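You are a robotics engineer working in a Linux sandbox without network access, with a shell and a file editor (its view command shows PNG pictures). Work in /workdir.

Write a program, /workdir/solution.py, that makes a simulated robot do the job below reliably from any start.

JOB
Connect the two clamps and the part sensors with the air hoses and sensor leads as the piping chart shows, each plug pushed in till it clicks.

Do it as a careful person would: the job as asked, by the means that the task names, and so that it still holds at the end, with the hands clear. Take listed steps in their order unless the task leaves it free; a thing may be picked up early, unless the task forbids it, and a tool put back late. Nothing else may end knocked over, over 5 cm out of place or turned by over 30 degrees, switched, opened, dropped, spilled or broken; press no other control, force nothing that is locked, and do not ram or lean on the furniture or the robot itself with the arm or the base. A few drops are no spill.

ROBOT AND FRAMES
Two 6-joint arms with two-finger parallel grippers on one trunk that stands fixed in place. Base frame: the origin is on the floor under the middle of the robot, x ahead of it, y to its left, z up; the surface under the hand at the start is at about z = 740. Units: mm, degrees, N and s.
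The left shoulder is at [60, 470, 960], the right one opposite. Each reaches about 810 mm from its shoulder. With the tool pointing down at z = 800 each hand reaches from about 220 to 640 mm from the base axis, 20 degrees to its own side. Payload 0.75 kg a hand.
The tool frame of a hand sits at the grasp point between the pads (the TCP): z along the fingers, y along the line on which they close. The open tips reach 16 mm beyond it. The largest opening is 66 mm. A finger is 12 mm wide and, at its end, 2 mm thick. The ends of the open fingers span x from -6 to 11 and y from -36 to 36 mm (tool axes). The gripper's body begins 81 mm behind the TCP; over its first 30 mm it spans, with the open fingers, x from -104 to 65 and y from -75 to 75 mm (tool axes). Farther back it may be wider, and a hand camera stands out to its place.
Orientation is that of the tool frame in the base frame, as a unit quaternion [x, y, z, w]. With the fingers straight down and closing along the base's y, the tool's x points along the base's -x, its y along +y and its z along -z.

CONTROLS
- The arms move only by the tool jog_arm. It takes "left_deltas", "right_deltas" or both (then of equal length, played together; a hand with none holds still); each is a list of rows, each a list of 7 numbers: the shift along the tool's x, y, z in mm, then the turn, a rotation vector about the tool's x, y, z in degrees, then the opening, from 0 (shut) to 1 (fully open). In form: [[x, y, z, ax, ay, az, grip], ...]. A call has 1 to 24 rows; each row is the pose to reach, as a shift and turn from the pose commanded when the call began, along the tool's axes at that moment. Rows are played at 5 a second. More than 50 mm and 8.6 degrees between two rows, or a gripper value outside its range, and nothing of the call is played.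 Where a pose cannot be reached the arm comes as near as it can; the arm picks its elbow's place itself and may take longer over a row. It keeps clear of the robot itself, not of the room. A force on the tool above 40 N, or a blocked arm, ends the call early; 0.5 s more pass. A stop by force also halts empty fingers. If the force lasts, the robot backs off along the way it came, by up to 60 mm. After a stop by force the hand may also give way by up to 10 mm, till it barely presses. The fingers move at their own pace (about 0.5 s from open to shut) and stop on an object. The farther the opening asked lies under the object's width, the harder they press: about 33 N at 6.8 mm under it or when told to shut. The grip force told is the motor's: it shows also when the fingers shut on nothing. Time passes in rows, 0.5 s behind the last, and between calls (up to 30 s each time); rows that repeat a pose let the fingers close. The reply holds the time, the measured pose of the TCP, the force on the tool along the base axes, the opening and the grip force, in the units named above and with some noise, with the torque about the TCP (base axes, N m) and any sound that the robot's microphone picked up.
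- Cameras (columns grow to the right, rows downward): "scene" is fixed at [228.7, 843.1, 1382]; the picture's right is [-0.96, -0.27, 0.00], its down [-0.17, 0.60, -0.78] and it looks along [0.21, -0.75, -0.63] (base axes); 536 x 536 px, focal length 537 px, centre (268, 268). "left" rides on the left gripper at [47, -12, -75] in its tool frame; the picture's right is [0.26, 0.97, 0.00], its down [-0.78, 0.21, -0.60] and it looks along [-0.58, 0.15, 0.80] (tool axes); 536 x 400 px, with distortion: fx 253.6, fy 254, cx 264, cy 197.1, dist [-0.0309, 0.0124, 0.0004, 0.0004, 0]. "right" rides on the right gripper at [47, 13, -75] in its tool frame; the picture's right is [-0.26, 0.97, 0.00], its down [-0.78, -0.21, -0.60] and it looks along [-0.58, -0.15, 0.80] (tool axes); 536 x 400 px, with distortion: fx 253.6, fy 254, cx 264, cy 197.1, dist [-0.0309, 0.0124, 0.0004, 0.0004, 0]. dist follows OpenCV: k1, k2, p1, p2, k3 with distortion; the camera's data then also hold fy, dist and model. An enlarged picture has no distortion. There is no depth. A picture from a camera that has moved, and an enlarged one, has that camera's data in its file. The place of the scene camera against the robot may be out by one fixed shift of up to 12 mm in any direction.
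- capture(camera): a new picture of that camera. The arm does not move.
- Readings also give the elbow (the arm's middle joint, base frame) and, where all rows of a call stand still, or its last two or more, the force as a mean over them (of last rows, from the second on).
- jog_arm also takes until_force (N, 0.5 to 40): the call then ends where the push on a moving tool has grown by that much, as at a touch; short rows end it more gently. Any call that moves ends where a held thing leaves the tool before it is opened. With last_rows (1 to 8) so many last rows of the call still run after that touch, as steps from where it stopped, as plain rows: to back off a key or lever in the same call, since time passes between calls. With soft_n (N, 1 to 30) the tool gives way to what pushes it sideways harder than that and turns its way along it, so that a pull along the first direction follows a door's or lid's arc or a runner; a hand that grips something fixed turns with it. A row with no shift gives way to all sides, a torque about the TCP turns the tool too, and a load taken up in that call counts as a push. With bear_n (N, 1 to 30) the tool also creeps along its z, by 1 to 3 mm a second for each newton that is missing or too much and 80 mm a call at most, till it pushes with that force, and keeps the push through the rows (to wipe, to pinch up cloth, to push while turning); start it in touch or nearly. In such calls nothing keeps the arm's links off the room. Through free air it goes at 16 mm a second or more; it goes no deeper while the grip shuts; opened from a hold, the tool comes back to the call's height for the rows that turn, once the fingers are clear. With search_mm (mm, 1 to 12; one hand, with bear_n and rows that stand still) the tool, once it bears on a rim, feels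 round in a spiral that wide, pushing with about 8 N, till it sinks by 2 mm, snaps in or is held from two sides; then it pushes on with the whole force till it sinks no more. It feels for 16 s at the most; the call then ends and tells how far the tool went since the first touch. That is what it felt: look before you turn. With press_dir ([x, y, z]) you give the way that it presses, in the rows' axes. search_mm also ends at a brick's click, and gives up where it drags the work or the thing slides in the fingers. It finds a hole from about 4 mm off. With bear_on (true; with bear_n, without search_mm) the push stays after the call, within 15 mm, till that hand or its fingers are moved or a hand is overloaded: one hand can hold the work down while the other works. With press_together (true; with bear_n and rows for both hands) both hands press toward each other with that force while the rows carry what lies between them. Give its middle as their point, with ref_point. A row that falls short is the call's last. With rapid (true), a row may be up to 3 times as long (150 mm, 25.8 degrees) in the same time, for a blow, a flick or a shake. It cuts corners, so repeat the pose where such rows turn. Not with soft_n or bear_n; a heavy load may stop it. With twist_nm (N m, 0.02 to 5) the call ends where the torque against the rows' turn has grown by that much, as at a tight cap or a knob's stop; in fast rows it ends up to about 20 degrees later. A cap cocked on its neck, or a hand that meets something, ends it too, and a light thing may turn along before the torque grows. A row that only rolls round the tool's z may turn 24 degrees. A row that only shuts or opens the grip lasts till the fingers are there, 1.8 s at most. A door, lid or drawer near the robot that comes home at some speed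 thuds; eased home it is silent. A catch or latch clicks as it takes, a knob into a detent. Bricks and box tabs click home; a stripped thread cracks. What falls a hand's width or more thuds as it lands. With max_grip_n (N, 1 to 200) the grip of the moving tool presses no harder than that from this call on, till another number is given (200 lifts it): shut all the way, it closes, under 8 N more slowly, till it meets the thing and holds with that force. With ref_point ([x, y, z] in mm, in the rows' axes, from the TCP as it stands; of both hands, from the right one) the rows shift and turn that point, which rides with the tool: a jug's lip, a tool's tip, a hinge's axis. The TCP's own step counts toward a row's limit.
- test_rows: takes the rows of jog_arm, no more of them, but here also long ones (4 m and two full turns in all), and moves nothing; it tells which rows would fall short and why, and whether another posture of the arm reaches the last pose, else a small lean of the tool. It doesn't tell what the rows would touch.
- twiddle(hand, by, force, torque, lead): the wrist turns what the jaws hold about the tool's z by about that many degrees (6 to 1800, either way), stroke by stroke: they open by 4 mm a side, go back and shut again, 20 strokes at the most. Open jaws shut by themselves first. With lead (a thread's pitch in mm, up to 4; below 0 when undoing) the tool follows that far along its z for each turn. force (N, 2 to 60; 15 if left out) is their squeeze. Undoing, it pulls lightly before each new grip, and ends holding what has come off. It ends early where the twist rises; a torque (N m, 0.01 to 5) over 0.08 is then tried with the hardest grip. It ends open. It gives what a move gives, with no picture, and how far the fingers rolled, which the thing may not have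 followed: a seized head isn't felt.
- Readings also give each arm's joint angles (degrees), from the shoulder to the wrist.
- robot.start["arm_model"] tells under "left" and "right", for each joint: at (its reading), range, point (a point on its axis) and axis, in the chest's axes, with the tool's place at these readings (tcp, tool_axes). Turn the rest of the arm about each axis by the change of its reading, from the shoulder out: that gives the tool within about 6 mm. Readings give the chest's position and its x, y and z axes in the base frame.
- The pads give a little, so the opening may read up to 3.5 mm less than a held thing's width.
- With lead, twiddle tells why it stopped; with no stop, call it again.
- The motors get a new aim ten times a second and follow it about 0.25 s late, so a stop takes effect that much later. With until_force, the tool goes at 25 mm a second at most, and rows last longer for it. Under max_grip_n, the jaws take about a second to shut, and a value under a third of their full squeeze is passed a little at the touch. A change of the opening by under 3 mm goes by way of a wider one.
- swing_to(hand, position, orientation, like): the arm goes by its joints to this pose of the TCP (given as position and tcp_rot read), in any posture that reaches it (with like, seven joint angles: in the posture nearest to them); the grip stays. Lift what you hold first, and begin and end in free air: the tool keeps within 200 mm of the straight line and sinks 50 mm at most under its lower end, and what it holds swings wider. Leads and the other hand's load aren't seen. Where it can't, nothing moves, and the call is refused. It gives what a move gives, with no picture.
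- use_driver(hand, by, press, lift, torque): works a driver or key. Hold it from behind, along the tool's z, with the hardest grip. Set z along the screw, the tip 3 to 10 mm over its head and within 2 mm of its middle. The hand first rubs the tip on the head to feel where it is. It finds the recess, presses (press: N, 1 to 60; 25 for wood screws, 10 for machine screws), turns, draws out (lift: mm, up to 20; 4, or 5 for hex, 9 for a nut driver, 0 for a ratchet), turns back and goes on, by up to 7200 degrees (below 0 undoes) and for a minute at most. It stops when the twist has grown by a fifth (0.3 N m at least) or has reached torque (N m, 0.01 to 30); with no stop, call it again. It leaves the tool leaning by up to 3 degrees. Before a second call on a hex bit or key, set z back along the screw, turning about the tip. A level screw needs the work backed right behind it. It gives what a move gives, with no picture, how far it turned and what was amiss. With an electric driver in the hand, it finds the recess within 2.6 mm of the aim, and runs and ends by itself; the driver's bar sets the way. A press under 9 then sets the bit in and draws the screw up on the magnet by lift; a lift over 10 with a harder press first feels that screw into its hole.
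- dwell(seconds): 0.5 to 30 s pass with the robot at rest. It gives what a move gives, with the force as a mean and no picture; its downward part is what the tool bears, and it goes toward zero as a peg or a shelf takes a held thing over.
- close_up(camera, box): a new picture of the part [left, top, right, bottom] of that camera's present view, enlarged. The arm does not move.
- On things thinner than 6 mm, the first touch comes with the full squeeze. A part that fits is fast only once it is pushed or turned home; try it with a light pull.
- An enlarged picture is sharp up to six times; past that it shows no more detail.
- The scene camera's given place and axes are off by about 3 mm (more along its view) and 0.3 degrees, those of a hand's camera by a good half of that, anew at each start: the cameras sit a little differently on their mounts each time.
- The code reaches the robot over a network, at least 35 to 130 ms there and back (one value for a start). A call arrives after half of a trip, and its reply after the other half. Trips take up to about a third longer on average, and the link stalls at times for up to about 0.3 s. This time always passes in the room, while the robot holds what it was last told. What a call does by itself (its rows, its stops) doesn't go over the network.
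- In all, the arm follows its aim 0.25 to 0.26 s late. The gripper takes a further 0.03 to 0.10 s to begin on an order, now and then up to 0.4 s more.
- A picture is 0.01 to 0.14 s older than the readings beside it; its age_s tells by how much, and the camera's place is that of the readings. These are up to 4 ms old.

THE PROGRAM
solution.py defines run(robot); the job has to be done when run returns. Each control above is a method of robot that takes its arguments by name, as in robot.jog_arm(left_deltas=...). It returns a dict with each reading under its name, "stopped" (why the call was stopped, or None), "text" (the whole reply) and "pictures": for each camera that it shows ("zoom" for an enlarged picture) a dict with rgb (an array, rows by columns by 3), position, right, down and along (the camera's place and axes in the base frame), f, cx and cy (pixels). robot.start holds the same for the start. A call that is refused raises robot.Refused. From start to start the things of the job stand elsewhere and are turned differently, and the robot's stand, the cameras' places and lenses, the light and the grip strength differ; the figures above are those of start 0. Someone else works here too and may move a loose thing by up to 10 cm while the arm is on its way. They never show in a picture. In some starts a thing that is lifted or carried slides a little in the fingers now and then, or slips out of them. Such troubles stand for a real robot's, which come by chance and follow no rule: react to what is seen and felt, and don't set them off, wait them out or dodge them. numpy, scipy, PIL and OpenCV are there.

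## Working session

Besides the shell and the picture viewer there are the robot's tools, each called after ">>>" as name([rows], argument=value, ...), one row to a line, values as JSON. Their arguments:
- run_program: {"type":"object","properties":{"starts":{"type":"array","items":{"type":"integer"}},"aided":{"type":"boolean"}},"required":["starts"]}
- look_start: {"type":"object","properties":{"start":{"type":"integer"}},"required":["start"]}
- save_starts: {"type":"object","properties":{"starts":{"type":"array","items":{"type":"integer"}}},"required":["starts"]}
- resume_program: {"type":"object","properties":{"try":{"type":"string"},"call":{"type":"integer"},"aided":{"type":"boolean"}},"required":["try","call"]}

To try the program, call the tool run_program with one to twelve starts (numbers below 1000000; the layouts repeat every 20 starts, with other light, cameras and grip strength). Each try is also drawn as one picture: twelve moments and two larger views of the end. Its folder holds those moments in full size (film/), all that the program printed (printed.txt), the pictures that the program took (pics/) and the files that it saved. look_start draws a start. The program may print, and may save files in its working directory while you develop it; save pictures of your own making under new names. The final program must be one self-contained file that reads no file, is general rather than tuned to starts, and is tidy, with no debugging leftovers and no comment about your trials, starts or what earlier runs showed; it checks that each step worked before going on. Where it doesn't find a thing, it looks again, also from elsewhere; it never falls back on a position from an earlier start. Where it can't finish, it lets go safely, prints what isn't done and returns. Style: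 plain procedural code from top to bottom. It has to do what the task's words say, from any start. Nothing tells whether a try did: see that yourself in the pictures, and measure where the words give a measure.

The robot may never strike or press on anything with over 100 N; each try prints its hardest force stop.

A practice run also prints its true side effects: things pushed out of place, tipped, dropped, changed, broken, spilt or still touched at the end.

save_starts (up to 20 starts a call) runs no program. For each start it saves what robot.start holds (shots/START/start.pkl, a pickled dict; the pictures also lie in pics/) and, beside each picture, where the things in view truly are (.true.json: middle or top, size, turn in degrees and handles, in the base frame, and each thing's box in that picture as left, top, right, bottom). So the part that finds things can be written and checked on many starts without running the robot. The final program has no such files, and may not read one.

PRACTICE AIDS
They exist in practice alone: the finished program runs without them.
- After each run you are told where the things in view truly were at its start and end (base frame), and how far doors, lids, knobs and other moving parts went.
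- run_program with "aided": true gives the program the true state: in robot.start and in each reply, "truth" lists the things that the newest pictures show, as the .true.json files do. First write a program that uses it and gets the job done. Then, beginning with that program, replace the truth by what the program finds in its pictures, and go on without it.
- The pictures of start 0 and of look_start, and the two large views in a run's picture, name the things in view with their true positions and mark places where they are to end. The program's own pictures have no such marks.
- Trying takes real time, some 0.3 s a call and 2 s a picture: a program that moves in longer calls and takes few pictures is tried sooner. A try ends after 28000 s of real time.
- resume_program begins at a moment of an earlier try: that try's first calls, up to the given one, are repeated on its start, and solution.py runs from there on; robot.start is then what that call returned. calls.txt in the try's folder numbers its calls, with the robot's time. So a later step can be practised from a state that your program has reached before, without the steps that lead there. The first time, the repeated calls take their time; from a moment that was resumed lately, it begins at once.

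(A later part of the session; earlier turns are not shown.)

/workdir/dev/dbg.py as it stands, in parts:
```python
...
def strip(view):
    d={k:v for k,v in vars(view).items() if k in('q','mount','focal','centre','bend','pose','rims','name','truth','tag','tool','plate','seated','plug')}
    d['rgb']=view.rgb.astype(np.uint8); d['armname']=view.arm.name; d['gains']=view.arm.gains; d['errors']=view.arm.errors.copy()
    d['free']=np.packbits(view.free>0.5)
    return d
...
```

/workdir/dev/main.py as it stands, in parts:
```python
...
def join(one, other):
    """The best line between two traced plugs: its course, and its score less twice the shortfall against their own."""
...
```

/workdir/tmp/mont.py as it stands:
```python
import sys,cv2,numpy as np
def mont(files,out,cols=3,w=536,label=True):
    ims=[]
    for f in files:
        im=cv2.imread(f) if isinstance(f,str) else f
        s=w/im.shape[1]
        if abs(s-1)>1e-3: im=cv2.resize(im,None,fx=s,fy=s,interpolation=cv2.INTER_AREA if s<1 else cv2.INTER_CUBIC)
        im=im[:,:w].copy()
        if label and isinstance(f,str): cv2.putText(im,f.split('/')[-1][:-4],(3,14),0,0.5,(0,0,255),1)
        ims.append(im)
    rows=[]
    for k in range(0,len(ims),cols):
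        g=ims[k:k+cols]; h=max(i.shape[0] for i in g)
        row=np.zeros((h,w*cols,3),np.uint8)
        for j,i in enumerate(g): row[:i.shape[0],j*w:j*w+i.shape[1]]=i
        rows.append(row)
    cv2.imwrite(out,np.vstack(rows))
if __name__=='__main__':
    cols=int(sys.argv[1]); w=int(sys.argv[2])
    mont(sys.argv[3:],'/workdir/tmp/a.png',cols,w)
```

```bash
cd /workdir && sed -n 1331,1757p solution.py
```

```text
def ferry(cell, arm, goal):
    """Postures that take a held plug over to the goal, as low as is safe, for its line is short."""
    for height in (850, 875, 900, 930):
        up, over = raised(arm, arm.true_q, height), raised(arm, goal, height)
        if clearance(cell, forward(arm, joint_path(arm, up, over, 20)), 16).min() > 12:
            break
    return [up, over, goal]


def in_front(cell, arm, q, rise, depth):
    """The posture with the tool higher by so much, and drawn back till it is so far in front of the plate's middle."""
    tool = forward(arm, q)
    back = max(0.0, apply(inverse(cell.plate), tool[:3, 3])[0] + depth)
    return polish(arm, q, shifted(tool, rise * Z - back * cell.plate[:3, 0]))


def carry(cell, arm, socket):
    """Lifts the plug, turns it upright and brings it to its socket from the front."""
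    held = arm.held
    tools, q, cost = seat_options(cell, arm, held.frame[:3, 3], held.frame[:3, 2], socket)
    at = (cost + 0.4 * joint_travel(arm.true_q, q)).argmin()
    if cost[at] > TOO_COSTLY:
        raise Trouble("the socket is out of reach for this hold")
    hover = polish(arm, q[at], shifted(tools[at], (STEM[held.colour] + HOVER) * Z))
    drive(cell, arm, ferry(cell, arm, in_front(cell, arm, hover, 25, 113)) + [hover], 22)


def tip_of(arm):
    return apply(arm.tool @ arm.held.frame, STEM[arm.held.colour] * Z)


def tip_offset(arm):
    """The way from the held plug's tip to the middle of the socket's mouth: to the side, and how deep the tip is in."""
    offset = arm.held.mouth - tip_of(arm)
    return offset[:2], offset[2]


def upright(arm, height, sway=np.zeros(3)):
    """The tool pose nearest to the present one that has the plug upright with its tip so high over the socket."""
    held = arm.held
    axis = (arm.tool @ held.frame)[:3, 2]
    rotation = turn(sway) @ turn(unit(np.cross(axis, -Z)) * np.arccos(np.clip(-axis[2], -1, 1))) @ arm.tool[:3, :3]
    return pose(rotation, held.mouth + height * Z - rotation @ apply(held.frame, STEM[held.colour] * Z))


def inch(cell, arm, height):
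    """Brings the plug upright over the socket. Turning a joint back is inexact, so it is avoided if that will do."""
    _, points, axes = chain(arm, arm.true_q)
    tip, axis = tip_of(arm), (arm.tool @ arm.held.frame)[:3, 2]
    sweeps = np.cross(axes, tip - points)
    weights = np.array([1, 1, 0.5, 18, 18, 6])
    rates, miss = np.c_[sweeps, axes] * weights, np.r_[arm.held.mouth + height * Z - tip, np.cross(axis, -Z)] * weights
    offers = []
    for used in np.ndindex((2,) * 6):
        active = rates * np.array(used)[:, None]
        change = np.linalg.solve(active @ active.T + 30 * np.eye(6), active @ miss)
        doubt = length(sweeps) * used * np.where(change * arm.sides > 0, 0.0004, 0.0015)
        offers.append((((miss - change @ rates) ** 2).sum() + (doubt ** 2).sum(), change))
    change = min(offers, key=lambda offer: offer[0])[1]
    follow(cell, arm, (arm.q + change)[None], 100, tip_offset(arm)[1] < -1)


def bear(cell, arm, depth, force, sway):
    """Takes the plug along the socket's axis towards that depth. The soft joints are led on so as to add the force."""
    change = polish(arm, arm.true_q, upright(arm, -depth, sway)) - arm.true_q
    _, points, axes = chain(arm, arm.true_q)
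    middle, half = slack(arm, arm.q)
    lead = middle + half * np.clip(change / 0.002, -1, 1) + GIVE * (np.cross(axes, tip_of(arm) - points) @ force)
    order = arm.q + change + lead
    play(cell, arm, np.linspace(known_order(cell, arm), order, 4)[[1, 2, 3, 3]])


def look_at_socket(cell, arm, socket, span):
    """Measures the held plug and the socket's mouth in one picture; tells whether both show."""
    view = socket_view(cell, arm)
    shows = see_held(view, arm.held)
    mouth = see_socket(cell, view, socket, arm.held.mouth, span, arm.held)
    if mouth is not None:
        arm.held.mouth = mouth
    return shows and mouth is not None


def enter(cell, arm, socket):
    """Sets the plug's tip into the socket by sight, sliding it over the rim if it lands there; tells if it went in."""
    shows = look_at_socket(cell, arm, socket, 8)
    if arm.held.frame[2, 2] < np.cos(np.radians(82)):
        raise Trouble("the plug has turned too far in the fingers")
    nudge(cell, arm, upright(arm, 8), 8)
    inch(cell, arm, 5)
    look_at_socket(cell, arm, socket, 4 if shows else 8)
    for height in (3, 2, 1.5, 1.5):
        inch(cell, arm, height)
        aside, depth = tip_offset(arm)
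        if depth < -9:
            raise Trouble(f"something is in the way at {socket}")
        if depth > -0.3 or depth > -3 and length(aside) < 0.7:
            break
    for slide, sway in zip((0, 1.5, 3, 3), SWAYS[2:]):
        bear(cell, arm, 5, np.r_[slide * unit(tip_offset(arm)[0]), -1.5], sway * (tip_offset(arm)[1] > 1.2))
        if tip_offset(arm)[1] > 2.5:
            return True
        if not slide:
            look_at_socket(cell, arm, socket, 3)
    return tip_offset(arm)[1] > 1.5


def push_home(cell, arm):
    """Pushes the plug in till it clicks, harder step by step, steering against drift and rocking it if it sticks."""
    sideways, stem, cell.sounds = np.zeros(2), STEM[arm.held.colour], cell.sounds.replace("snap", "")
    try:
        for force, sway in zip((4, 10, 15, 15, 18, 21, 24), SWAYS):
            aside, depth = tip_offset(arm)
            sideways = np.clip(sideways + 0.8 * aside, -6, 6)
            bear(cell, arm, max(stem - 4, depth) + 3, np.r_[sideways, -force], sway)
            if "snap" in cell.sounds or force > 4 and not 2.5 < tip_offset(arm)[1] < stem + 5:
                break
        if "snap" in cell.sounds:  # the catch takes a little short of the stop
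            bear(cell, arm, tip_offset(arm)[1] + 2, np.r_[sideways, -9], SWAYS[0])
    except Trouble:
        if arm.held is None:
            raise
    return "snap" in cell.sounds


def insert(cell, arm, socket):
    """Gets the held plug from above the socket into it."""
    arm.held.mouth = socket_point(cell, socket)
    for _ in range(4):
        clicked = enter(cell, arm, socket) and push_home(cell, arm)
        if clicked:
            cell.seated.append(socket)
            arm.held = None
        ease_off(cell, arm)
        if clicked:
            return
        nudge(cell, arm, shifted(arm.tool, (tip_offset(arm)[1] + HOVER + 2) * Z), 8, False)
    raise Trouble("the plug does not click in")


def over_plate(cell, arm):
    x, y, z = apply(inverse(cell.plate), arm.tool[:3, 3])
    return abs(x) < 85 and abs(y) < 310 and z > 55


def let_go(cell, arm):
    """Opens the fingers and backs out; from the plate, to the front."""
    arm.held = None
    set_opening(cell, arm, max(RELEASE_OPENING, arm.width + 6) if arm.width < 50 else FULL_OPENING)
    back = polish(arm, arm.true_q, backed_off(arm.tool, 45))
    drive(cell, arm, [back, in_front(cell, arm, back, 15, 125)] if over_plate(cell, arm) else [back], 20)


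def put_back(cell, arm):
    """Lays a held plug down where it was taken."""
    if arm.held is not None and arm.width > 8:
        source = raised(arm, arm.held.source, forward(arm, arm.held.source)[2, 3] + 6)
        if length(arm.tool[:3, 3] - forward(arm, source)[:3, 3]) > 60:
            if over_plate(cell, arm):
                drive(cell, arm, [in_front(cell, arm, arm.true_q, *way) for way in ((20, -100), (35, 113))], 22)
            drive(cell, arm, ferry(cell, arm, raised(arm, source, forward(arm, source)[2, 3] + 25)), 22)
        drive(cell, arm, [source], 12, False)


# ---------------------------------------------------------------- the job

DRIFT = {"yellow": 0.0, "blue": 0.22, "black": 0.22}  # how far a line's twist swings its free end away from the robot
# Where to look for a loose line, in turn: the bounds of the region, the count of pictures, the highest cost to accept.
LINE_SEARCHES = [
    ((-380, -80, -30, 510), 3, 9), ((-380, -80, -30, 510), 1, 12), ((-110, 100, -90, 420), 2, 16),
    ((-380, -80, -510, 0), 3, 16), ((-110, 100, -420, 0), 2, TOO_COSTLY),
]


def lying_points(cell, side, front, back, near, far):
    """Places where lines may lie, between two depths and two distances from the plate's middle towards that side."""
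    points = np.mgrid[front:back + 1:30, near:far + 1:30, 8:9].reshape(3, -1).T * [1, SIDES[side], 1]
    points = apply(cell.plate, points + 45 * Z * (points[:, :1] > -70))
    return points[points[:, 0] > 215], Y


def arch_points(cell, socket, heading, spread):
    """Where and how a line that has one end in the socket may arch and come down, so many degrees about a heading."""
    course = np.array([(0, 95), (50, 150), (110, 145), (170, 100), (200, 40), (225, 20), (250, 12), (290, 8)])
    slopes = np.radians([90, 20, -20, -45, -45, -40, -25, 0])[:, None, None]
    spokes = turn((heading + np.radians(np.linspace(-spread, spread, spread // 6 + 1)))[:, None] * Z) @ X
    points = socket_point(cell, socket) + course[:, None, :1] * spokes + (course[:, None, 1:] - SOCKET_TOP) * Z
    return points[points[..., 0] > 200], (np.cos(slopes) * spokes + np.sin(slopes) * Z)[points[..., 0] > 200]


def points_round(point):
    return point + np.mgrid[-30:31:30, -30:31:30, :1].reshape(3, -1).T


def drawback(plug, failed):
    """Grows where a plug shows badly, and where taking one has failed before."""
    return 5 * max(0.0, 0.7 - plug.score) + 3 * sum(length(plug.point - point) < 30 for point in failed)


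def outline(plug):
    """Points along a line in the table's plane, from the tip of this plug to the tip of the other."""
    reaches = np.arange(-45, 0, 9)[:, None]
    parts = [plug.course[0] - reaches * plug.axis, plug.course]
    if plug.mate:
        parts.append(plug.course[-1] - reaches * plug.mate.axis)
    return np.vstack(parts)[:, :2]


def crowding(plug, plugs):
    """How near the other loose lines come to this plug, and to its line."""
    others = [outline(other) for other in plugs if other is not plug and other is not plug.mate]
    gaps = cdist(outline(plug), np.vstack(others + [np.zeros(2)])).min(1)
    return gaps[1:6].min(), gaps.min()


def on_plate(cell, plug):
    x, y, _ = apply(inverse(cell.plate), plug.course).T
    return ((x > -72) & (x < 110) & (np.abs(y) < 345)).sum() > 2


def free_lane(cell, plug, plugs):
    """Where the far end should lie if the line is laid down in front of the plate, away from the others."""
    side = np.sign(apply(inverse(cell.plate), plug.course[15])[1])
    others = np.vstack([outline(other) for other in plugs if not on_plate(cell, other)] + [np.zeros(2)])
    x, y, _ = apply(inverse(cell.plate), np.c_[others, np.zeros(len(others))]).T
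    lane = LANES[np.abs(LANES[:, None] - x[np.abs(y - 230 * side) < 200]).min(1, initial=60).argmax()]
    return apply(cell.plate, np.array([lane, 230 * side - np.copysign(180, plug.axis @ cell.plate[:3, 1]), 9]))


def trail_spot(cell, plug, socket):
    """Where to put a line's far end down before this plug goes in the socket: out in front of it, at a slant."""
    way = unit(np.array([-1 - DRIFT[plug.colour], np.copysign(1.03, -plug.axis @ cell.plate[:3, 1]), 0]))
    return apply(cell.plate, np.r_[SOCKETS[socket], 9] + 272 * way)


def far_end(cell, plug, socket, spot):
    """About how a loose line's other plug will lie once this one is in: pushed and dragged, or trailed to the spot."""
    goal, point = socket_point(cell, socket), plug.course[-1] + BOOT_END * unit(plug.course[-1] - plug.course[-4])
    for hand in np.linspace(plug.point, goal - 75 * cell.plate[:3, 0], 15):
        way = (point - hand) * [1, 1, 0]
        point = hand + unit(way) * np.clip(length(way), 220, 370)
    way = ((point if spot is None else spot) - goal) * [1, 1, 0]
    outward = unit(unit(way) + DRIFT[plug.colour] * cell.plate[:3, 0])
    point = goal + outward * np.clip(length(way), 200, 278) + (9 - SOCKET_TOP) * Z
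    return new_plug(plug.colour, point, unit(outward - 0.3 * Z), 1.0)


def new_offer(cost, plug, grip, socket, spot=None, rest=None):
    """A step: take the plug; trail its line to the spot, if any; then put it in the socket, if any, or lay it down."""
    return SimpleNamespace(cost=cost, plug=plug, grip=grip, socket=socket, spot=spot, rest=rest)


def landing_cost(cell, rest, side):
    """Grows where a free plug lies close to the plate, or does not point out towards its own side."""
    return (np.interp(rest.axis[1] * SIDES[side], (-0.6, -0.3, 0.3, 0.55), (2.5, 5, 3, 0))
            + np.interp(free_space(cell, rest.point + 15 * Z), (0, 25, 60), (5, 2.5, 0)))


def line_offers(cell, views, line, failed):
    """Ways to begin a loose line, or first to clear one off the plate.

    Best is a line on this side whose plug lies free, and whose other plug will come to lie clear and in reach.
    """
    side, colour, device, block = line
    plugs = [plug for own in STEM for plug in find_lines(cell, views, own, 0.3)
             if not plug.socket and (not plug.mate.socket if plug.mate else plug.score > 0.4 and plug.worth > 7)]
    offers = []
    for plug in plugs:
        if not plug.mate and plug.worth < 11 and half_plugged(cell, plug.colour):
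            continue
        plug_gap, line_gap = crowding(plug, plugs)
        base = drawback(plug, failed) + np.interp(plug_gap, (6, 13, 24), (6, 2, 0)) + 0.5 * (plug.mate is None)
        if on_plate(cell, plug) and plug.sure:
            grip = plan_grip(cell, plug, None)
            offers.append(new_offer(base + grip.cost - 7, plug, grip, None, free_lane(cell, plug, plugs)))
        elif plug.colour == colour:
            base += 15 * (apply(inverse(cell.plate), plug.course[15])[1] * SIDES[side] < 0)
            for extra, socket, other in ((0, device, block), (1, block, device)):
                for trailed in (True,) if line_gap < 13 or on_plate(cell, plug) else (False, True):
                    spot = trail_spot(cell, plug, socket) if trailed else None
                    rest = far_end(cell, plug, socket, spot)
                    cost = base + extra + 1.5 * trailed + landing_cost(cell, rest, side)
                    if cost + 1 < min([offer.cost for offer in offers], default=np.inf):
                        grip = plan_grip(cell, plug, socket)
                        cost += grip.cost + min(plan_grip(cell, rest, other).cost - 2, 12)
                        offers.append(new_offer(cost, plug, grip, socket, spot, rest.point))
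    return offers


def seek_line(cell, line, failed):
    """Looks at one region after another till it sees for sure a good way to begin a line."""
    views = []
    for bounds, count, bearable in LINE_SEARCHES:
        region = lying_points(cell, line[0], *bounds)
        for looked_closer in (False, True):
            survey(cell, views, 1 if looked_closer else count, *region)
            best = min(line_offers(cell, views, line, failed), key=lambda offer: offer.cost, default=None)
            if best is None or best.cost > bearable:
                break
            if best.plug.sure or looked_closer:
                return best
            region = points_round(best.plug.point), best.plug.axis
    raise NotFound("no loose line for it shows within reach")


def seek_end(cell, line):
    """Follows a line that has one plug in to its other plug, and gives the way to finish it."""
    colour, (socket, begun) = line[1], sorted(line[2:], key=lambda name: name in cell.seated)
    way = cell.rests[begun] - socket_point(cell, begun)
    views, region, guess, spotted = [], None, None, None
    for spread in (18, 0, 0, 54, 0, 0, 180, 0):
        if spread:
            survey(cell, views, 2, *arch_points(cell, begun, np.arctan2(way[1], way[0]), spread))
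        else:
            survey(cell, views, 1, *region)
            spotted = see_plug(close_view(cell, cell.last, guess.point - 10 * guess.axis, 110), guess)
        end, = [end for end in find_lines(cell, views, colour, 0.25, spotted) if end.socket == begun]
        plug = end.mate
        if plug and not plug.socket and plug.sure and plug.score + end.worth / 60 > 0.62:
            grip = plan_grip(cell, plug, socket)
            if grip.cost > TOO_COSTLY:
                raise NotFound(f"the free end of the line at {begun} is out of reach")
            return new_offer(0, plug, grip, socket, rest=socket_point(cell, begun))
        course = end.trace[30][0][0]
        axis = unit(course[-1] - course[-4])
        guess = new_plug(colour, np.maximum(course[-1] + BOOT_END * axis, (200, -900, TABLE + 8)), axis, 0)
        region = np.vstack([points_round(guess.point - GRIP_BACK * axis), course[15::3]]), axis
    raise NotFound(f"the free end of the line at {begun} does not show")


def recover(cell):
    """Lays down whatever the working hand holds and gets it clear."""
    for step in (put_back, let_go):
        try:
            if cell.last.held is not None or cell.last.tool[2, 3] < 900:
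                step(cell, cell.last)
        except Trouble as trouble:
            print(trouble)


def advance(cell, line, failed):
    """Does the next step for a line of the chart."""
    offer = seek_end(cell, line) if set(line[2:]) & set(cell.seated) else seek_line(cell, line, failed)
    failed.append(offer.plug.point)
    arm = take(cell, offer.plug, offer.grip, offer.socket)
    if offer.spot is not None:
        pull_free(cell, arm, offer.spot)
    if offer.socket:
        cell.rests[offer.socket] = offer.rest
        carry(cell, arm, offer.socket)
        insert(cell, arm, offer.socket)
    else:
        put_back(cell, arm)
    let_go(cell, arm)


def shows_empty(cell, views, name):
    """Whether the socket's dark hole shows in some view, with its collar bright all round, and a plug in none."""
    point, ring = socket_point(cell, name), circle(12)
    hole = plug = False
    for view in views:
        spots = project(view, point + np.array([2 * ring, 7.3 * ring]))
        inner, outer = sample(view.rgb.max(2), spots)
        likeness, shown = plug_likeness(view, SOCKET_COLOUR[name], point + GRIP_BACK * Z, -Z)
        hole |= sample(view.free, spots).min() > 0.9 and inner.mean() < 0.45 * outer.min()
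        plug |= shown > 0.25 and likeness > 0.12
    return hole and not plug


def check_sockets(cell):
    """Looks over the plate and strikes off any socket that has lost its plug."""
    views, cell.sounds = [], ""
    for sign in sorted(SIDES.values(), key=lambda sign: sign != SIDES[cell.last.name]):
        mouths = np.array([socket_point(cell, name) for name, (_, y) in SOCKETS.items() if y * sign > 0])
        survey(cell, views, 2, mouths, Z)
    cell.seated = [name for name in cell.seated if not shows_empty(cell, views, name)]


def connect(cell, line):
    """Plugs both ends of one line of the chart in, trying several times."""
    failed, searches = [], 0
    for _ in range(8):
        try:
            if "pop" in cell.sounds:
                check_sockets(cell)
            if searches == 2 or set(line[2:]) <= set(cell.seated):
                return
            advance(cell, line, failed)
        except Trouble as trouble:
            print(f"{line[2]} to {line[3]}: {trouble}")
            searches += isinstance(trouble, NotFound)
            recover(cell)


def new_cell(robot):
    start = robot.start
    cell = SimpleNamespace(robot=robot, arms={name: new_arm(start, name) for name in SIDES}, seated=[], last=None,
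                           sightings={name: [] for name in SIDES}, place=np.array([540, 0, TABLE, 0.0]), rests={},
                           sounds="", random=np.random.default_rng(0))
    cell.plate = plate_pose(cell.place)
    take_reply(cell, start)
    for name, arm in cell.arms.items():
        picture = start["pictures"][name]
        axes = Rotation.from_matrix(np.array([picture["right"], picture["down"], picture["along"]]).T).as_matrix()
        arm.mount = inverse(forward(arm, arm.q)) @ pose(axes, picture["position"])
        arm.focal, arm.centre = picture["f"], np.array([picture["cx"], picture["cy"]])
    return cell


def run(robot):
    cell = new_cell(robot)
    try:
        for arm in cell.arms.values():
            learn_arm(cell, arm)
        for _ in range(3):
            for line in CHART:
                connect(cell, line)
            check_sockets(cell)
            if len(cell.seated) == len(SOCKETS):
                break
        for arm in cell.arms.values():
            park(cell, arm)
    except Trouble as trouble:
        print(trouble)
    missing = [name for name in SOCKETS if name not in cell.seated]
    print("Not plugged in: " + ", ".join(missing) if missing else "All eight lines are connected.")
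```

```bash
cd /workdir && cat dev/build.py && ls dev/src shots | head -60 && cat tmp/endv.py
```

```text
import glob
text=''.join(open(f).read() for f in sorted(glob.glob('/workdir/dev/src/*.py')))
open('/workdir/dev/main.py','w').write(text.rstrip()+'\n')
print(len(text.splitlines()),'lines')
dev/src:
10_head.py
20_arm.py
30_view.py
40_plate.py
50_travel.py
55_shapes.py
60_plugs.py
70_handle.py
90_run.py

shots:
0
1
10
11
12
13
14
15
16
17
18
19
2
3
4
5
6
7
8
9
import sys,glob,cv2
sys.path.insert(0,'/workdir/tmp')
from mont import mont
n=int(sys.argv[1]); cols=int(sys.argv[2]); ims=[]
for r in sys.argv[3:]:
    fs=sorted(f for f in glob.glob(f'/workdir/runs/{r}/pics/*.png') if 'zoom' not in f and 'scene' not in f)[-4:]
    for f in fs[:n]:
        im=cv2.imread(f); cv2.putText(im,r[4:]+' '+f.split('/')[-1][:-4],(3,14),0,0.5,(0,0,255),1); ims.append(im)
mont(ims,'/workdir/tmp/a.png',cols,536)
```

```bash
cd /workdir && cat > dev/build.py <<'EOF'
import glob
text='\n\n\n'.join(open(f).read().strip('\n') for f in sorted(glob.glob('/workdir/dev/src/*.py')))
open('/workdir/dev/main.py','w').write(text.rstrip()+'\n')
print(len(text.splitlines()),'lines')
EOF
cp dev/main.py /tmp/main_before.py; python3 dev/build.py; diff /tmp/main_before.py dev/main.py; cp dev/main.py solution.py; python3 -m pyflakes solution.py 2>&1 | head; python3 -c "import ast;ast.parse(open('/workdir/solution.py').read())"; ls shots/3 shots/3/pics; cat shots/3/pics/000_scene.true.json | head -c 1500
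```

```text
1758 lines
771d770
< 
917a917
> 
1165a1166
> 
python3.13: No module named pyflakes
shots/3:
pics
start.pkl

shots/3/pics:
000_left.json
000_left.png
000_left.true.json
000_right.json
000_right.png
000_right.true.json
000_scene.json
000_scene.png
000_scene.true.json
{"time_s": 0.0, "things": [{"name": "blue air hose", "centre": [355.0, 230.0, 744.0], "corners": [[360.0, 78.0, 747.0], [350.0, 382.0, 747.0], [350.0, 382.0, 747.0], [360.0, 78.0, 747.0]], "top_z": 748.0, "box": [142, 122, 192, 190]}, {"name": "blue hose plug", "centre": [349.0, 405.0, 748.0], "size": [16.0, 18.0, 50.0], "yaw": -78.0, "tilt": 90, "foot_top_z": [740.0, 756.0], "box": [134, 112, 146, 125]}, {"name": "blue hose plug", "centre": [361.0, 55.0, 748.0], "size": [16.0, 18.0, 50.0], "yaw": -113.0, "tilt": 90, "foot_top_z": [740.0, 756.0], "box": [189, 189, 203, 206]}, {"name": "black air hose", "centre": [278.0, 140.0, 744.0], "corners": [[283.0, -12.0, 747.0], [274.0, 292.0, 747.0], [274.0, 292.0, 747.0], [283.0, -12.0, 747.0]], "top_z": 748.0, "box": [118, 148, 168, 227]}, {"name": "black hose plug", "centre": [273.0, 315.0, 748.0], "size": [16.0, 18.0, 50.0], "yaw": -125.0, "tilt": 90, "foot_top_z": [740.0, 756.0], "box": [111, 137, 122, 151]}, {"name": "black hose plug", "centre": [284.0, -35.0, 748.0], "size": [16.0, 18.0, 50.0], "yaw": -70.0, "tilt": 90, "foot_top_z": [740.0, 756.0], "box": [164, 225, 179, 244]}, {"name": "yellow sensor lead", "centre": [330.0, 108.0, 744.0], "corners": [[332.0, -50.0, 747.0], [329.0, 266.0, 747.0], [329.0, 266.0, 747.0], [332.0, -50.0, 747.0]], "top_z": 748.0, "box": [147, 148, 201, 232]}, {"name": "yellow sensor plug", "centre": [329.0, 287.0, 748.0], "size": [15.0, 18.0, 46.0], "yaw": -105.0, "tilt": 90, "foot_top_z": [740.0,
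```

>>> run_program(starts=[60,61,62,63,64,65,66,67,68,69])

```text
start 60: the program ran to its end; ended at 1006 s after 560 calls; force stops 0; side effects: none; picture: runs/029_start60/film.png
truly, at the start (base frame, mm): blue air hose middle [259.0, 287.0, 744.0]; blue hose plug middle [262.0, 462.0, 748.0], turned -80.0 degrees; blue hose plug middle [256.0, 112.0, 748.0], turned -119.0 degrees; black air hose middle [296.0, 238.0, 744.0]; black hose plug middle [302.0, 413.0, 748.0], turned -129.0 degrees; black hose plug middle [290.0, 63.0, 748.0], turned -74.0 degrees; yellow sensor lead middle [387.0, 290.0, 744.0]; yellow sensor plug middle [372.0, 469.0, 748.0], turned -180.0 degrees; yellow sensor plug middle [407.0, 113.0, 748.0], turned -17.0 degrees; yellow sensor lead middle [403.0, 198.0, 744.0]; yellow sensor plug middle [411.0, 377.0, 748.0], turned -109.0 degrees; yellow sensor plug middle [393.0, 20.0, 748.0], turned -88.0 degrees; blue air hose middle [249.0, -128.0, 744.0]; blue hose plug middle [233.0, 46.0, 748.0], turned -75.0 degrees; blue hose plug middle [265.0, -302.0, 748.0], turned -110.0 degrees; black air hose middle [279.0, -212.0, 744.0]
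truly, at the end (base frame, mm): blue air hose middle [481.0, 106.0, 893.0]; blue hose plug middle [472.0, 157.0, 801.0], turned 17.0 degrees; blue hose plug middle [472.0, 54.0, 801.0], turned 143.0 degrees; black air hose middle [475.0, 113.0, 884.0]; black hose plug middle [472.0, 210.0, 801.0], turned -12.0 degrees; black hose plug middle [472.0, 18.0, 801.0], turned 174.0 degrees; yellow sensor lead middle [561.0, 90.0, 895.0]; yellow sensor plug middle [552.0, 162.0, 803.0], turned -2.0 degrees; yellow sensor plug middle [552.0, 18.0, 803.0], turned -169.0 degrees; yellow sensor lead middle [525.0, 163.0, 876.0]; yellow sensor plug middle [553.0, 54.0, 803.0], turned 17.0 degrees; yellow sensor plug middle [472.0, 265.0, 803.0], turned -179.0 degrees; blue air hose middle [468.0, -90.0, 891.0]; blue hose plug middle [472.0, -157.0, 801.0], turned 11.0 degrees; blue hose plug middle [472.0, -18.0, 801.0], turned 49.0 degrees; black air hose middle [469.0, -134.0, 890.0]
All eight lines are connected.

start 61: the program ran to its end; ended at 869 s after 539 calls; force stops 0; side effects: none; picture: runs/029_start61/film.png
truly, at the start (base frame, mm): blue air hose middle [300.0, 79.0, 744.0]; blue hose plug middle [314.0, 254.0, 748.0], turned -83.0 degrees; blue hose plug middle [287.0, -95.0, 748.0], turned -122.0 degrees; black air hose middle [351.0, 46.0, 744.0]; black hose plug middle [361.0, 221.0, 748.0], turned -131.0 degrees; black hose plug middle [341.0, -129.0, 748.0], turned -75.0 degrees; yellow sensor lead middle [422.0, 142.0, 744.0]; yellow sensor plug middle [390.0, 318.0, 748.0], turned -115.0 degrees; yellow sensor plug middle [458.0, -34.0, 748.0], turned -77.0 degrees; yellow sensor lead middle [451.0, 51.0, 744.0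]; yellow sensor plug middle [442.0, -128.0, 748.0], turned -83.0 degrees; blue air hose middle [299.0, -402.0, 744.0]; blue hose plug middle [308.0, -227.0, 748.0], turned -82.0 degrees; blue hose plug middle [291.0, -577.0, 748.0], turned -121.0 degrees; black air hose middle [359.0, -381.0, 744.0]; black hose plug middle [362.0, -206.0, 748.0], turned -128.0 degrees
truly, at the end (base frame, mm): blue air hose middle [531.0, -49.0, 893.0]; blue hose plug middle [522.0, -96.0, 801.0], turned 85.0 degrees; blue hose plug middle [522.0, 7.0, 801.0], turned -179.0 degrees; black air hose middle [517.0, -38.0, 884.0]; black hose plug middle [522.0, 60.0, 801.0], turned -3.0 degrees; black hose plug middle [522.0, -132.0, 802.0], turned 88.0 degrees; yellow sensor lead middle [613.0, -63.0, 894.0]; yellow sensor plug middle [602.0, 12.0, 803.0], turned -6.0 degrees; yellow sensor plug middle [602.0, -132.0, 803.0], turned 133.0 degrees; yellow sensor lead middle [571.0, 8.0, 879.0]; yellow sensor plug middle [522.0, 115.0, 803.0], turned -11.0 degrees; yellow sensor plug middle [602.0, -96.0, 803.0], turned 111.0 degrees; blue air hose middle [516.0, -242.0, 890.0]; blue hose plug middle [522.0, -307.0, 801.0], turned -1.0 degrees; blue hose plug middle [522.0, -168.0, 801.0], turned 52.0 degrees; black air hose middle [518.0, -286.0, 890.0]
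All eight lines are connected.

start 62: the program ran to its end; ended at 904 s after 542 calls; force stops 0; side effects: none; picture: runs/029_start62/film.png
truly, at the start (base frame, mm): blue air hose middle [313.0, 334.0, 744.0]; blue hose plug middle [319.0, 509.0, 748.0], turned -81.0 degrees; blue hose plug middle [308.0, 159.0, 748.0], turned -120.0 degrees; black air hose middle [507.0, 339.0, 781.0]; black hose plug middle [467.0, 500.0, 750.0], turned -76.0 degrees; black hose plug middle [610.0, 205.0, 798.0], turned -7.0 degrees; yellow sensor lead middle [400.0, 284.0, 744.0]; yellow sensor plug middle [400.0, 463.0, 748.0], turned -106.0 degrees; yellow sensor plug middle [399.0, 105.0, 748.0], turned -73.0 degrees; yellow sensor lead middle [457.0, 257.0, 744.0]; yellow sensor plug middle [462.0, 436.0, 748.0], turned -115.0 degrees; yellow sensor plug middle [455.0, 78.0, 748.0], turned -25.0 degrees; blue air hose middle [290.0, -136.0, 744.0]; blue hose plug middle [299.0, 39.0, 748.0], turned -82.0 degrees; blue hose plug middle [281.0, -311.0, 748.0], turned -121.0 degrees; black air hose middle [342.0, -193.0, 744.0]
truly, at the end (base frame, mm): blue air hose middle [526.0, 156.0, 894.0]; blue hose plug middle [522.0, 104.0, 801.0], turned 108.0 degrees; blue hose plug middle [522.0, 207.0, 801.0], turned 180.0 degrees; black air hose middle [514.0, 167.0, 883.0]; black hose plug middle [522.0, 68.0, 801.0], turned 94.0 degrees; black hose plug middle [522.0, 260.0, 801.0], turned -175.0 degrees; yellow sensor lead middle [589.0, 152.0, 891.0]; yellow sensor plug middle [603.0, 68.0, 803.0], turned 52.0 degrees; yellow sensor plug middle [602.0, 212.0, 803.0], turned -139.0 degrees; yellow sensor lead middle [568.0, 213.0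, 879.0]; yellow sensor plug middle [602.0, 104.0, 803.0], turned 22.0 degrees; yellow sensor plug middle [522.0, 315.0, 803.0], turned -166.0 degrees; blue air hose middle [515.0, -43.0, 890.0]; blue hose plug middle [522.0, -107.0, 801.0], turned 6.0 degrees; blue hose plug middle [522.0, 32.0, 801.0], turned 71.0 degrees; black air hose middle [516.0, -86.0, 889.0]
All eight lines are connected.

start 63: the program ran to its end; ended at 907 s after 556 calls; force stops 1, the hardest at 44 N; side effects: none; picture: runs/029_start63/film.png
truly, at the start (base frame, mm): blue air hose middle [355.0, 230.0, 744.0]; blue hose plug middle [349.0, 405.0, 748.0], turned -78.0 degrees; blue hose plug middle [361.0, 55.0, 748.0], turned -113.0 degrees; black air hose middle [278.0, 140.0, 744.0]; black hose plug middle [273.0, 315.0, 748.0], turned -125.0 degrees; black hose plug middle [284.0, -35.0, 748.0], turned -70.0 degrees; yellow sensor lead middle [330.0, 108.0, 744.0]; yellow sensor plug middle [329.0, 287.0, 748.0], turned -105.0 degrees; yellow sensor plug middle [332.0, -71.0, 748.0], turned -73.0 degrees; yellow sensor lead middle [396.0, 115.0, 744.0]; yellow sensor plug middle [379.0, 293.0, 748.0], turned -100.0 degrees; yellow sensor plug middle [413.0, -64.0, 748.0], turned -68.0 degrees; blue air hose middle [241.0, -339.0, 744.0]; blue hose plug middle [245.0, -164.0, 748.0], turned -80.0 degrees; blue hose plug middle [238.0, -514.0, 748.0], turned -119.0 degrees; black air hose middle [398.0, -401.0, 746.0]
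truly, at the end (base frame, mm): blue air hose middle [481.0, -1.0, 892.0]; blue hose plug middle [472.0, -46.0, 801.0], turned 87.0 degrees; blue hose plug middle [472.0, 57.0, 801.0], turned 171.0 degrees; black air hose middle [466.0, 16.0, 884.0]; black hose plug middle [472.0, -82.0, 801.0], turned 119.0 degrees; black hose plug middle [472.0, 110.0, 801.0], turned -177.0 degrees; yellow sensor lead middle [505.0, 65.0, 875.0]; yellow sensor plug middle [552.0, -46.0, 803.0], turned 10.0 degrees; yellow sensor plug middle [472.0, 165.0, 803.0], turned -171.0 degrees; yellow sensor lead middle [538.0, 20.0, 867.0]; yellow sensor plug middle [552.0, -82.0, 803.0], turned 27.0 degrees; yellow sensor plug middle [552.0, 62.0, 803.0], turned -166.0 degrees; blue air hose middle [470.0, -189.0, 891.0]; blue hose plug middle [472.0, -257.0, 801.0], turned 28.0 degrees; blue hose plug middle [472.0, -118.0, 801.0], turned 48.0 degrees; black air hose middle [470.0, -233.0, 890.0]
right SHUT to 3: the right arm was stopped: stopped in row 5 (right hand): the force on the tool passed its limit at 44 N (the readings are from after the stop); the commanded pose is now the measured one
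All eight lines are connected.

start 64: the program ran to its end; ended at 891 s after 526 calls; force stops 0; side effects: none; picture: runs/029_start64/film.png
truly, at the start (base frame, mm): blue air hose middle [268.0, 132.0, 744.0]; blue hose plug middle [267.0, 307.0, 748.0], turned -78.0 degrees; blue hose plug middle [270.0, -43.0, 748.0], turned -118.0 degrees; black air hose middle [303.0, 122.0, 744.0]; black hose plug middle [303.0, 297.0, 748.0], turned -126.0 degrees; black hose plug middle [303.0, -53.0, 748.0], turned -74.0 degrees; yellow sensor lead middle [346.0, 122.0, 744.0]; yellow sensor plug middle [346.0, 301.0, 748.0], turned -105.0 degrees; yellow sensor plug middle [346.0, -57.0, 748.0], turned -74.0 degrees; yellow sensor lead middle [398.0, 151.0, 744.0]; yellow sensor plug middle [383.0, 329.0, 748.0], turned -101.0 degrees; yellow sensor plug middle [414.0, -27.0, 748.0], turned -68.0 degrees; blue air hose middle [232.0, -335.0, 744.0]; blue hose plug middle [233.0, -160.0, 748.0], turned -79.0 degrees; blue hose plug middle [231.0, -510.0, 748.0], turned -118.0 degrees; black air hose middle [296.0, -300.0, 744.0]
truly, at the end (base frame, mm): blue air hose middle [480.0, 5.0, 894.0]; blue hose plug middle [472.0, -46.0, 801.0], turned 122.0 degrees; blue hose plug middle [473.0, 57.0, 801.0], turned 172.0 degrees; black air hose middle [468.0, 12.0, 883.0]; black hose plug middle [472.0, 110.0, 801.0], turned -10.0 degrees; black hose plug middle [472.0, -82.0, 801.0], turned 89.0 degrees; yellow sensor lead middle [537.0, 22.0, 868.0]; yellow sensor plug middle [552.0, -82.0, 803.0], turned 61.0 degrees; yellow sensor plug middle [552.0, 62.0, 803.0], turned 179.0 degrees; yellow sensor lead middle [509.0, 61.0, 880.0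]; yellow sensor plug middle [551.0, -46.0, 803.0], turned 11.0 degrees; yellow sensor plug middle [472.0, 165.0, 803.0], turned -170.0 degrees; blue air hose middle [466.0, -190.0, 891.0]; blue hose plug middle [472.0, -257.0, 801.0], turned 27.0 degrees; blue hose plug middle [472.0, -118.0, 801.0], turned 38.0 degrees; black air hose middle [468.0, -236.0, 890.0]
All eight lines are connected.

start 65: the program ran to its end; ended at 957 s after 566 calls; force stops 0; side effects: none; picture: runs/029_start65/film.png
truly, at the start (base frame, mm): blue air hose middle [251.0, 210.0, 744.0]; blue hose plug middle [252.0, 385.0, 748.0], turned -79.0 degrees; blue hose plug middle [250.0, 35.0, 748.0], turned -118.0 degrees; black air hose middle [301.0, 236.0, 744.0]; black hose plug middle [303.0, 411.0, 748.0], turned -128.0 degrees; black hose plug middle [299.0, 61.0, 748.0], turned -72.0 degrees; yellow sensor lead middle [353.0, 222.0, 744.0]; yellow sensor plug middle [351.0, 401.0, 748.0], turned -105.0 degrees; yellow sensor plug middle [355.0, 43.0, 748.0], turned -72.0 degrees; yellow sensor lead middle [414.0, 296.0, 744.0]; yellow sensor plug middle [441.0, 472.0, 748.0], turned -122.0 degrees; yellow sensor plug middle [421.0, 118.0, 748.0], turned -101.0 degrees; blue air hose middle [264.0, -226.0, 744.0]; blue hose plug middle [268.0, -51.0, 748.0], turned -80.0 degrees; blue hose plug middle [261.0, -401.0, 748.0], turned -119.0 degrees; black air hose middle [303.0, -222.0, 744.0]
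truly, at the end (base frame, mm): blue air hose middle [474.0, 107.0, 894.0]; blue hose plug middle [472.0, 54.0, 801.0], turned 119.0 degrees; blue hose plug middle [472.0, 157.0, 801.0], turned 164.0 degrees; black air hose middle [463.0, 118.0, 883.0]; black hose plug middle [472.0, 18.0, 801.0], turned 93.0 degrees; black hose plug middle [472.0, 210.0, 801.0], turned -170.0 degrees; yellow sensor lead middle [505.0, 164.0, 874.0]; yellow sensor plug middle [552.0, 54.0, 803.0], turned 22.0 degrees; yellow sensor plug middle [472.0, 265.0, 803.0], turned 176.0 degrees; yellow sensor lead middle [570.0, 88.0, 892.0]; yellow sensor plug middle [552.0, 162.0, 803.0], turned 0.0 degrees; yellow sensor plug middle [552.0, 18.0, 803.0], turned -172.0 degrees; blue air hose middle [453.0, -115.0, 848.0]; blue hose plug middle [472.0, -157.0, 801.0], turned 10.0 degrees; blue hose plug middle [472.0, -18.0, 801.0], turned 60.0 degrees; black air hose middle [465.0, -133.0, 889.0]
right SHUT to 3: the blue plug does not show where it was seen
All eight lines are connected.

start 66: the program ran to its end; ended at 897 s after 521 calls; force stops 0; side effects: none; picture: runs/029_start66/film.png
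truly, at the start (base frame, mm): blue air hose middle [247.0, 132.0, 744.0]; blue hose plug middle [252.0, 307.0, 748.0], turned -80.0 degrees; blue hose plug middle [242.0, -43.0, 748.0], turned -120.0 degrees; black air hose middle [353.0, 192.0, 746.0]; black hose plug middle [330.0, 365.0, 748.0], turned -83.0 degrees; black hose plug middle [368.0, 17.0, 748.0], turned 11.0 degrees; yellow sensor lead middle [347.0, 102.0, 744.0]; yellow sensor plug middle [357.0, 280.0, 748.0], turned 94.0 degrees; yellow sensor plug middle [349.0, -77.0, 748.0], turned -62.0 degrees; yellow sensor lead middle [404.0, 127.0, 744.0]; yellow sensor plug middle [397.0, 306.0, 748.0], turned -103.0 degrees; yellow sensor plug middle [412.0, -52.0, 748.0], turned -71.0 degrees; blue air hose middle [253.0, -356.0, 744.0]; blue hose plug middle [243.0, -181.0, 748.0], turned -75.0 degrees; blue hose plug middle [263.0, -530.0, 748.0], turned -115.0 degrees; black air hose middle [302.0, -340.0, 744.0]
truly, at the end (base frame, mm): blue air hose middle [481.0, 0.0, 892.0]; blue hose plug middle [472.0, 57.0, 801.0], turned 156.0 degrees; black air hose middle [465.0, 18.0, 883.0]; black hose plug middle [472.0, -82.0, 801.0], turned 82.0 degrees; black hose plug middle [472.0, 110.0, 801.0], turned -170.0 degrees; yellow sensor lead middle [508.0, 65.0, 877.0]; yellow sensor plug middle [552.0, -46.0, 803.0], turned 67.0 degrees; yellow sensor plug middle [472.0, 165.0, 803.0], turned -169.0 degrees; yellow sensor lead middle [555.0, -13.0, 894.0]; yellow sensor plug middle [552.0, 62.0, 803.0], turned -2.0 degrees; yellow sensor plug middle [552.0, -82.0, 803.0], turned 88.0 degrees; blue air hose middle [466.0, -191.0, 890.0]; blue hose plug middle [472.0, -257.0, 801.0], turned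 15.0 degrees; blue hose plug middle [472.0, -118.0, 801.0], turned 42.0 degrees; black air hose middle [468.0, -236.0, 890.0]; black hose plug middle [472.0, -310.0, 801.0], turned 0.0 degrees
All eight lines are connected.

start 67: the program ran to its end; ended at 906 s after 535 calls; force stops 0; side effects: none; picture: runs/029_start67/film.png
truly, at the start (base frame, mm): blue air hose middle [295.0, 161.0, 744.0]; blue hose plug middle [299.0, 336.0, 748.0], turned -80.0 degrees; blue hose plug middle [291.0, -14.0, 748.0], turned -119.0 degrees; black air hose middle [350.0, 117.0, 744.0]; black hose plug middle [356.0, 292.0, 748.0], turned -129.0 degrees; black hose plug middle [345.0, -58.0, 748.0], turned -73.0 degrees; yellow sensor lead middle [396.0, 122.0, 744.0]; yellow sensor plug middle [396.0, 301.0, 748.0], turned -105.0 degrees; yellow sensor plug middle [396.0, -57.0, 748.0], turned -74.0 degrees; yellow sensor lead middle [461.0, 167.0, 744.0]; yellow sensor plug middle [450.0, 346.0, 748.0], turned -102.0 degrees; yellow sensor plug middle [473.0, -12.0, 748.0], turned -69.0 degrees; blue air hose middle [284.0, -255.0, 744.0]; blue hose plug middle [287.0, -80.0, 748.0], turned -80.0 degrees; blue hose plug middle [282.0, -430.0, 748.0], turned -119.0 degrees; black air hose middle [342.0, -358.0, 744.0]
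truly, at the end (base frame, mm): blue air hose middle [530.0, 7.0, 894.0]; blue hose plug middle [522.0, -46.0, 801.0], turned 105.0 degrees; blue hose plug middle [523.0, 57.0, 801.0], turned 174.0 degrees; black air hose middle [518.0, 12.0, 884.0]; black hose plug middle [522.0, 110.0, 801.0], turned -12.0 degrees; black hose plug middle [522.0, -82.0, 801.0], turned -179.0 degrees; yellow sensor lead middle [606.0, -13.0, 895.0]; yellow sensor plug middle [602.0, 62.0, 803.0], turned -11.0 degrees; yellow sensor plug middle [602.0, -82.0, 803.0], turned 90.0 degrees; yellow sensor lead middle [574.0, 58.0, 879.0]; yellow sensor plug middle [523.0, 165.0, 803.0], turned -18.0 degrees; yellow sensor plug middle [602.0, -46.0, 803.0], turned 133.0 degrees; blue air hose middle [516.0, -192.0, 890.0]; blue hose plug middle [522.0, -257.0, 801.0], turned 9.0 degrees; blue hose plug middle [522.0, -118.0, 801.0], turned 53.0 degrees; black air hose middle [518.0, -236.0, 890.0]
All eight lines are connected.

start 68: the program ran to its end; ended at 953 s after 546 calls; force stops 0; side effects: none; picture: runs/029_start68/film.png
truly, at the start (base frame, mm): blue air hose middle [243.0, 308.0, 744.0]; blue hose plug middle [240.0, 483.0, 748.0], turned -78.0 degrees; blue hose plug middle [245.0, 133.0, 748.0], turned -117.0 degrees; black air hose middle [294.0, 300.0, 744.0]; black hose plug middle [285.0, 474.0, 748.0], turned -124.0 degrees; black hose plug middle [303.0, 125.0, 748.0], turned -69.0 degrees; yellow sensor lead middle [353.0, 307.0, 744.0]; yellow sensor plug middle [354.0, 486.0, 748.0], turned -106.0 degrees; yellow sensor plug middle [352.0, 128.0, 748.0], turned -73.0 degrees; yellow sensor lead middle [404.0, 283.0, 744.0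]; yellow sensor plug middle [396.0, 462.0, 748.0], turned -103.0 degrees; yellow sensor plug middle [413.0, 105.0, 748.0], turned -70.0 degrees; blue air hose middle [237.0, -137.0, 744.0]; blue hose plug middle [235.0, 38.0, 748.0], turned -78.0 degrees; blue hose plug middle [239.0, -312.0, 748.0], turned -117.0 degrees; black air hose middle [290.0, -139.0, 744.0]
truly, at the end (base frame, mm): blue air hose middle [481.0, 154.0, 893.0]; blue hose plug middle [472.0, 207.0, 801.0], turned 27.0 degrees; blue hose plug middle [472.0, 104.0, 801.0], turned 53.0 degrees; black air hose middle [473.0, 162.0, 884.0]; black hose plug middle [472.0, 260.0, 801.0], turned 1.0 degrees; black hose plug middle [472.0, 68.0, 801.0], turned 152.0 degrees; yellow sensor lead middle [540.0, 151.0, 891.0]; yellow sensor plug middle [552.0, 68.0, 803.0], turned 92.0 degrees; yellow sensor plug middle [552.0, 212.0, 803.0], turned -179.0 degrees; yellow sensor lead middle [519.0, 213.0, 879.0]; yellow sensor plug middle [552.0, 104.0, 803.0], turned 22.0 degrees; yellow sensor plug middle [472.0, 315.0, 803.0], turned -180.0 degrees; blue air hose middle [466.0, -42.0, 891.0]; blue hose plug middle [472.0, -107.0, 801.0], turned 14.0 degrees; blue hose plug middle [472.0, 31.0, 801.0], turned 43.0 degrees; black air hose middle [468.0, -86.0, 890.0]
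left SHUT to 1: the blue plug does not show where it was seen
All eight lines are connected.

start 69: the program ran to its end; ended at 891 s after 528 calls; force stops 1, the hardest at 40 N; side effects: none; picture: runs/029_start69/film.png
truly, at the start (base frame, mm): blue air hose middle [284.0, 94.0, 744.0]; blue hose plug middle [290.0, 269.0, 748.0], turned -81.0 degrees; blue hose plug middle [277.0, -81.0, 748.0], turned -120.0 degrees; black air hose middle [342.0, 107.0, 744.0]; black hose plug middle [339.0, 282.0, 748.0], turned -126.0 degrees; black hose plug middle [345.0, -68.0, 748.0], turned -71.0 degrees; yellow sensor lead middle [386.0, 113.0, 744.0]; yellow sensor plug middle [378.0, 292.0, 748.0], turned -103.0 degrees; yellow sensor plug middle [395.0, -65.0, 748.0], turned -70.0 degrees; yellow sensor lead middle [460.0, 177.0, 744.0]; yellow sensor plug middle [462.0, -2.0, 748.0], turned 91.0 degrees; blue air hose middle [290.0, -348.0, 744.0]; blue hose plug middle [294.0, -173.0, 748.0], turned -80.0 degrees; blue hose plug middle [286.0, -523.0, 748.0], turned -119.0 degrees; black air hose middle [452.0, -423.0, 746.0]; black hose plug middle [471.0, -249.0, 748.0], turned -92.0 degrees
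truly, at the end (base frame, mm): blue air hose middle [529.0, 5.0, 894.0]; blue hose plug middle [522.0, -46.0, 801.0], turned 102.0 degrees; blue hose plug middle [522.0, 57.0, 801.0], turned -179.0 degrees; black air hose middle [518.0, 12.0, 884.0]; black hose plug middle [522.0, 110.0, 801.0], turned -12.0 degrees; black hose plug middle [522.0, -82.0, 801.0], turned -171.0 degrees; yellow sensor lead middle [556.0, 64.0, 874.0]; yellow sensor plug middle [602.0, -46.0, 803.0], turned 13.0 degrees; yellow sensor plug middle [522.0, 165.0, 803.0], turned -170.0 degrees; yellow sensor lead middle [605.0, -13.0, 894.0]; yellow sensor plug middle [602.0, 62.0, 803.0], turned -2.0 degrees; yellow sensor plug middle [602.0, -82.0, 803.0], turned 88.0 degrees; blue air hose middle [521.0, -192.0, 891.0]; blue hose plug middle [522.0, -257.0, 801.0], turned 0.0 degrees; blue hose plug middle [522.0, -118.0, 801.0], turned 100.0 degrees; black air hose middle [526.0, -231.0, 889.0]
right OPEN to 4: the right arm was stopped: stopped in row 5 (right hand): the force on the tool passed its limit at 40 N (the readings are from after the stop); the commanded pose is now the measured one
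All eight lines are connected.
```

```bash
cd /workdir && python3 tmp/endv.py 4 4 029_start60 029_start61 029_start62 && cp tmp/a.png tmp/e1.png && python3 tmp/endv.py 4 4 029_start63 029_start64 029_start65 && cp tmp/a.png tmp/e2.png && python3 tmp/endv.py 4 4 029_start66 029_start67 029_start68 029_start69 && cp tmp/a.png tmp/e3.png; ls runs/029_start63; grep -n -i "stop" runs/029_start63/calls.txt | head; grep -n -i "stop" runs/029_start69/calls.txt | head; head -5 runs/029_start63/calls.txt
```

```text
calls.txt
film
film.png
pics
printed.txt
solution.py
1 0.8 s swing_to
2 3.1 s jog_arm
3 3.9 s swing_to
4 8.7 s jog_arm
5 8.7 s capture
```

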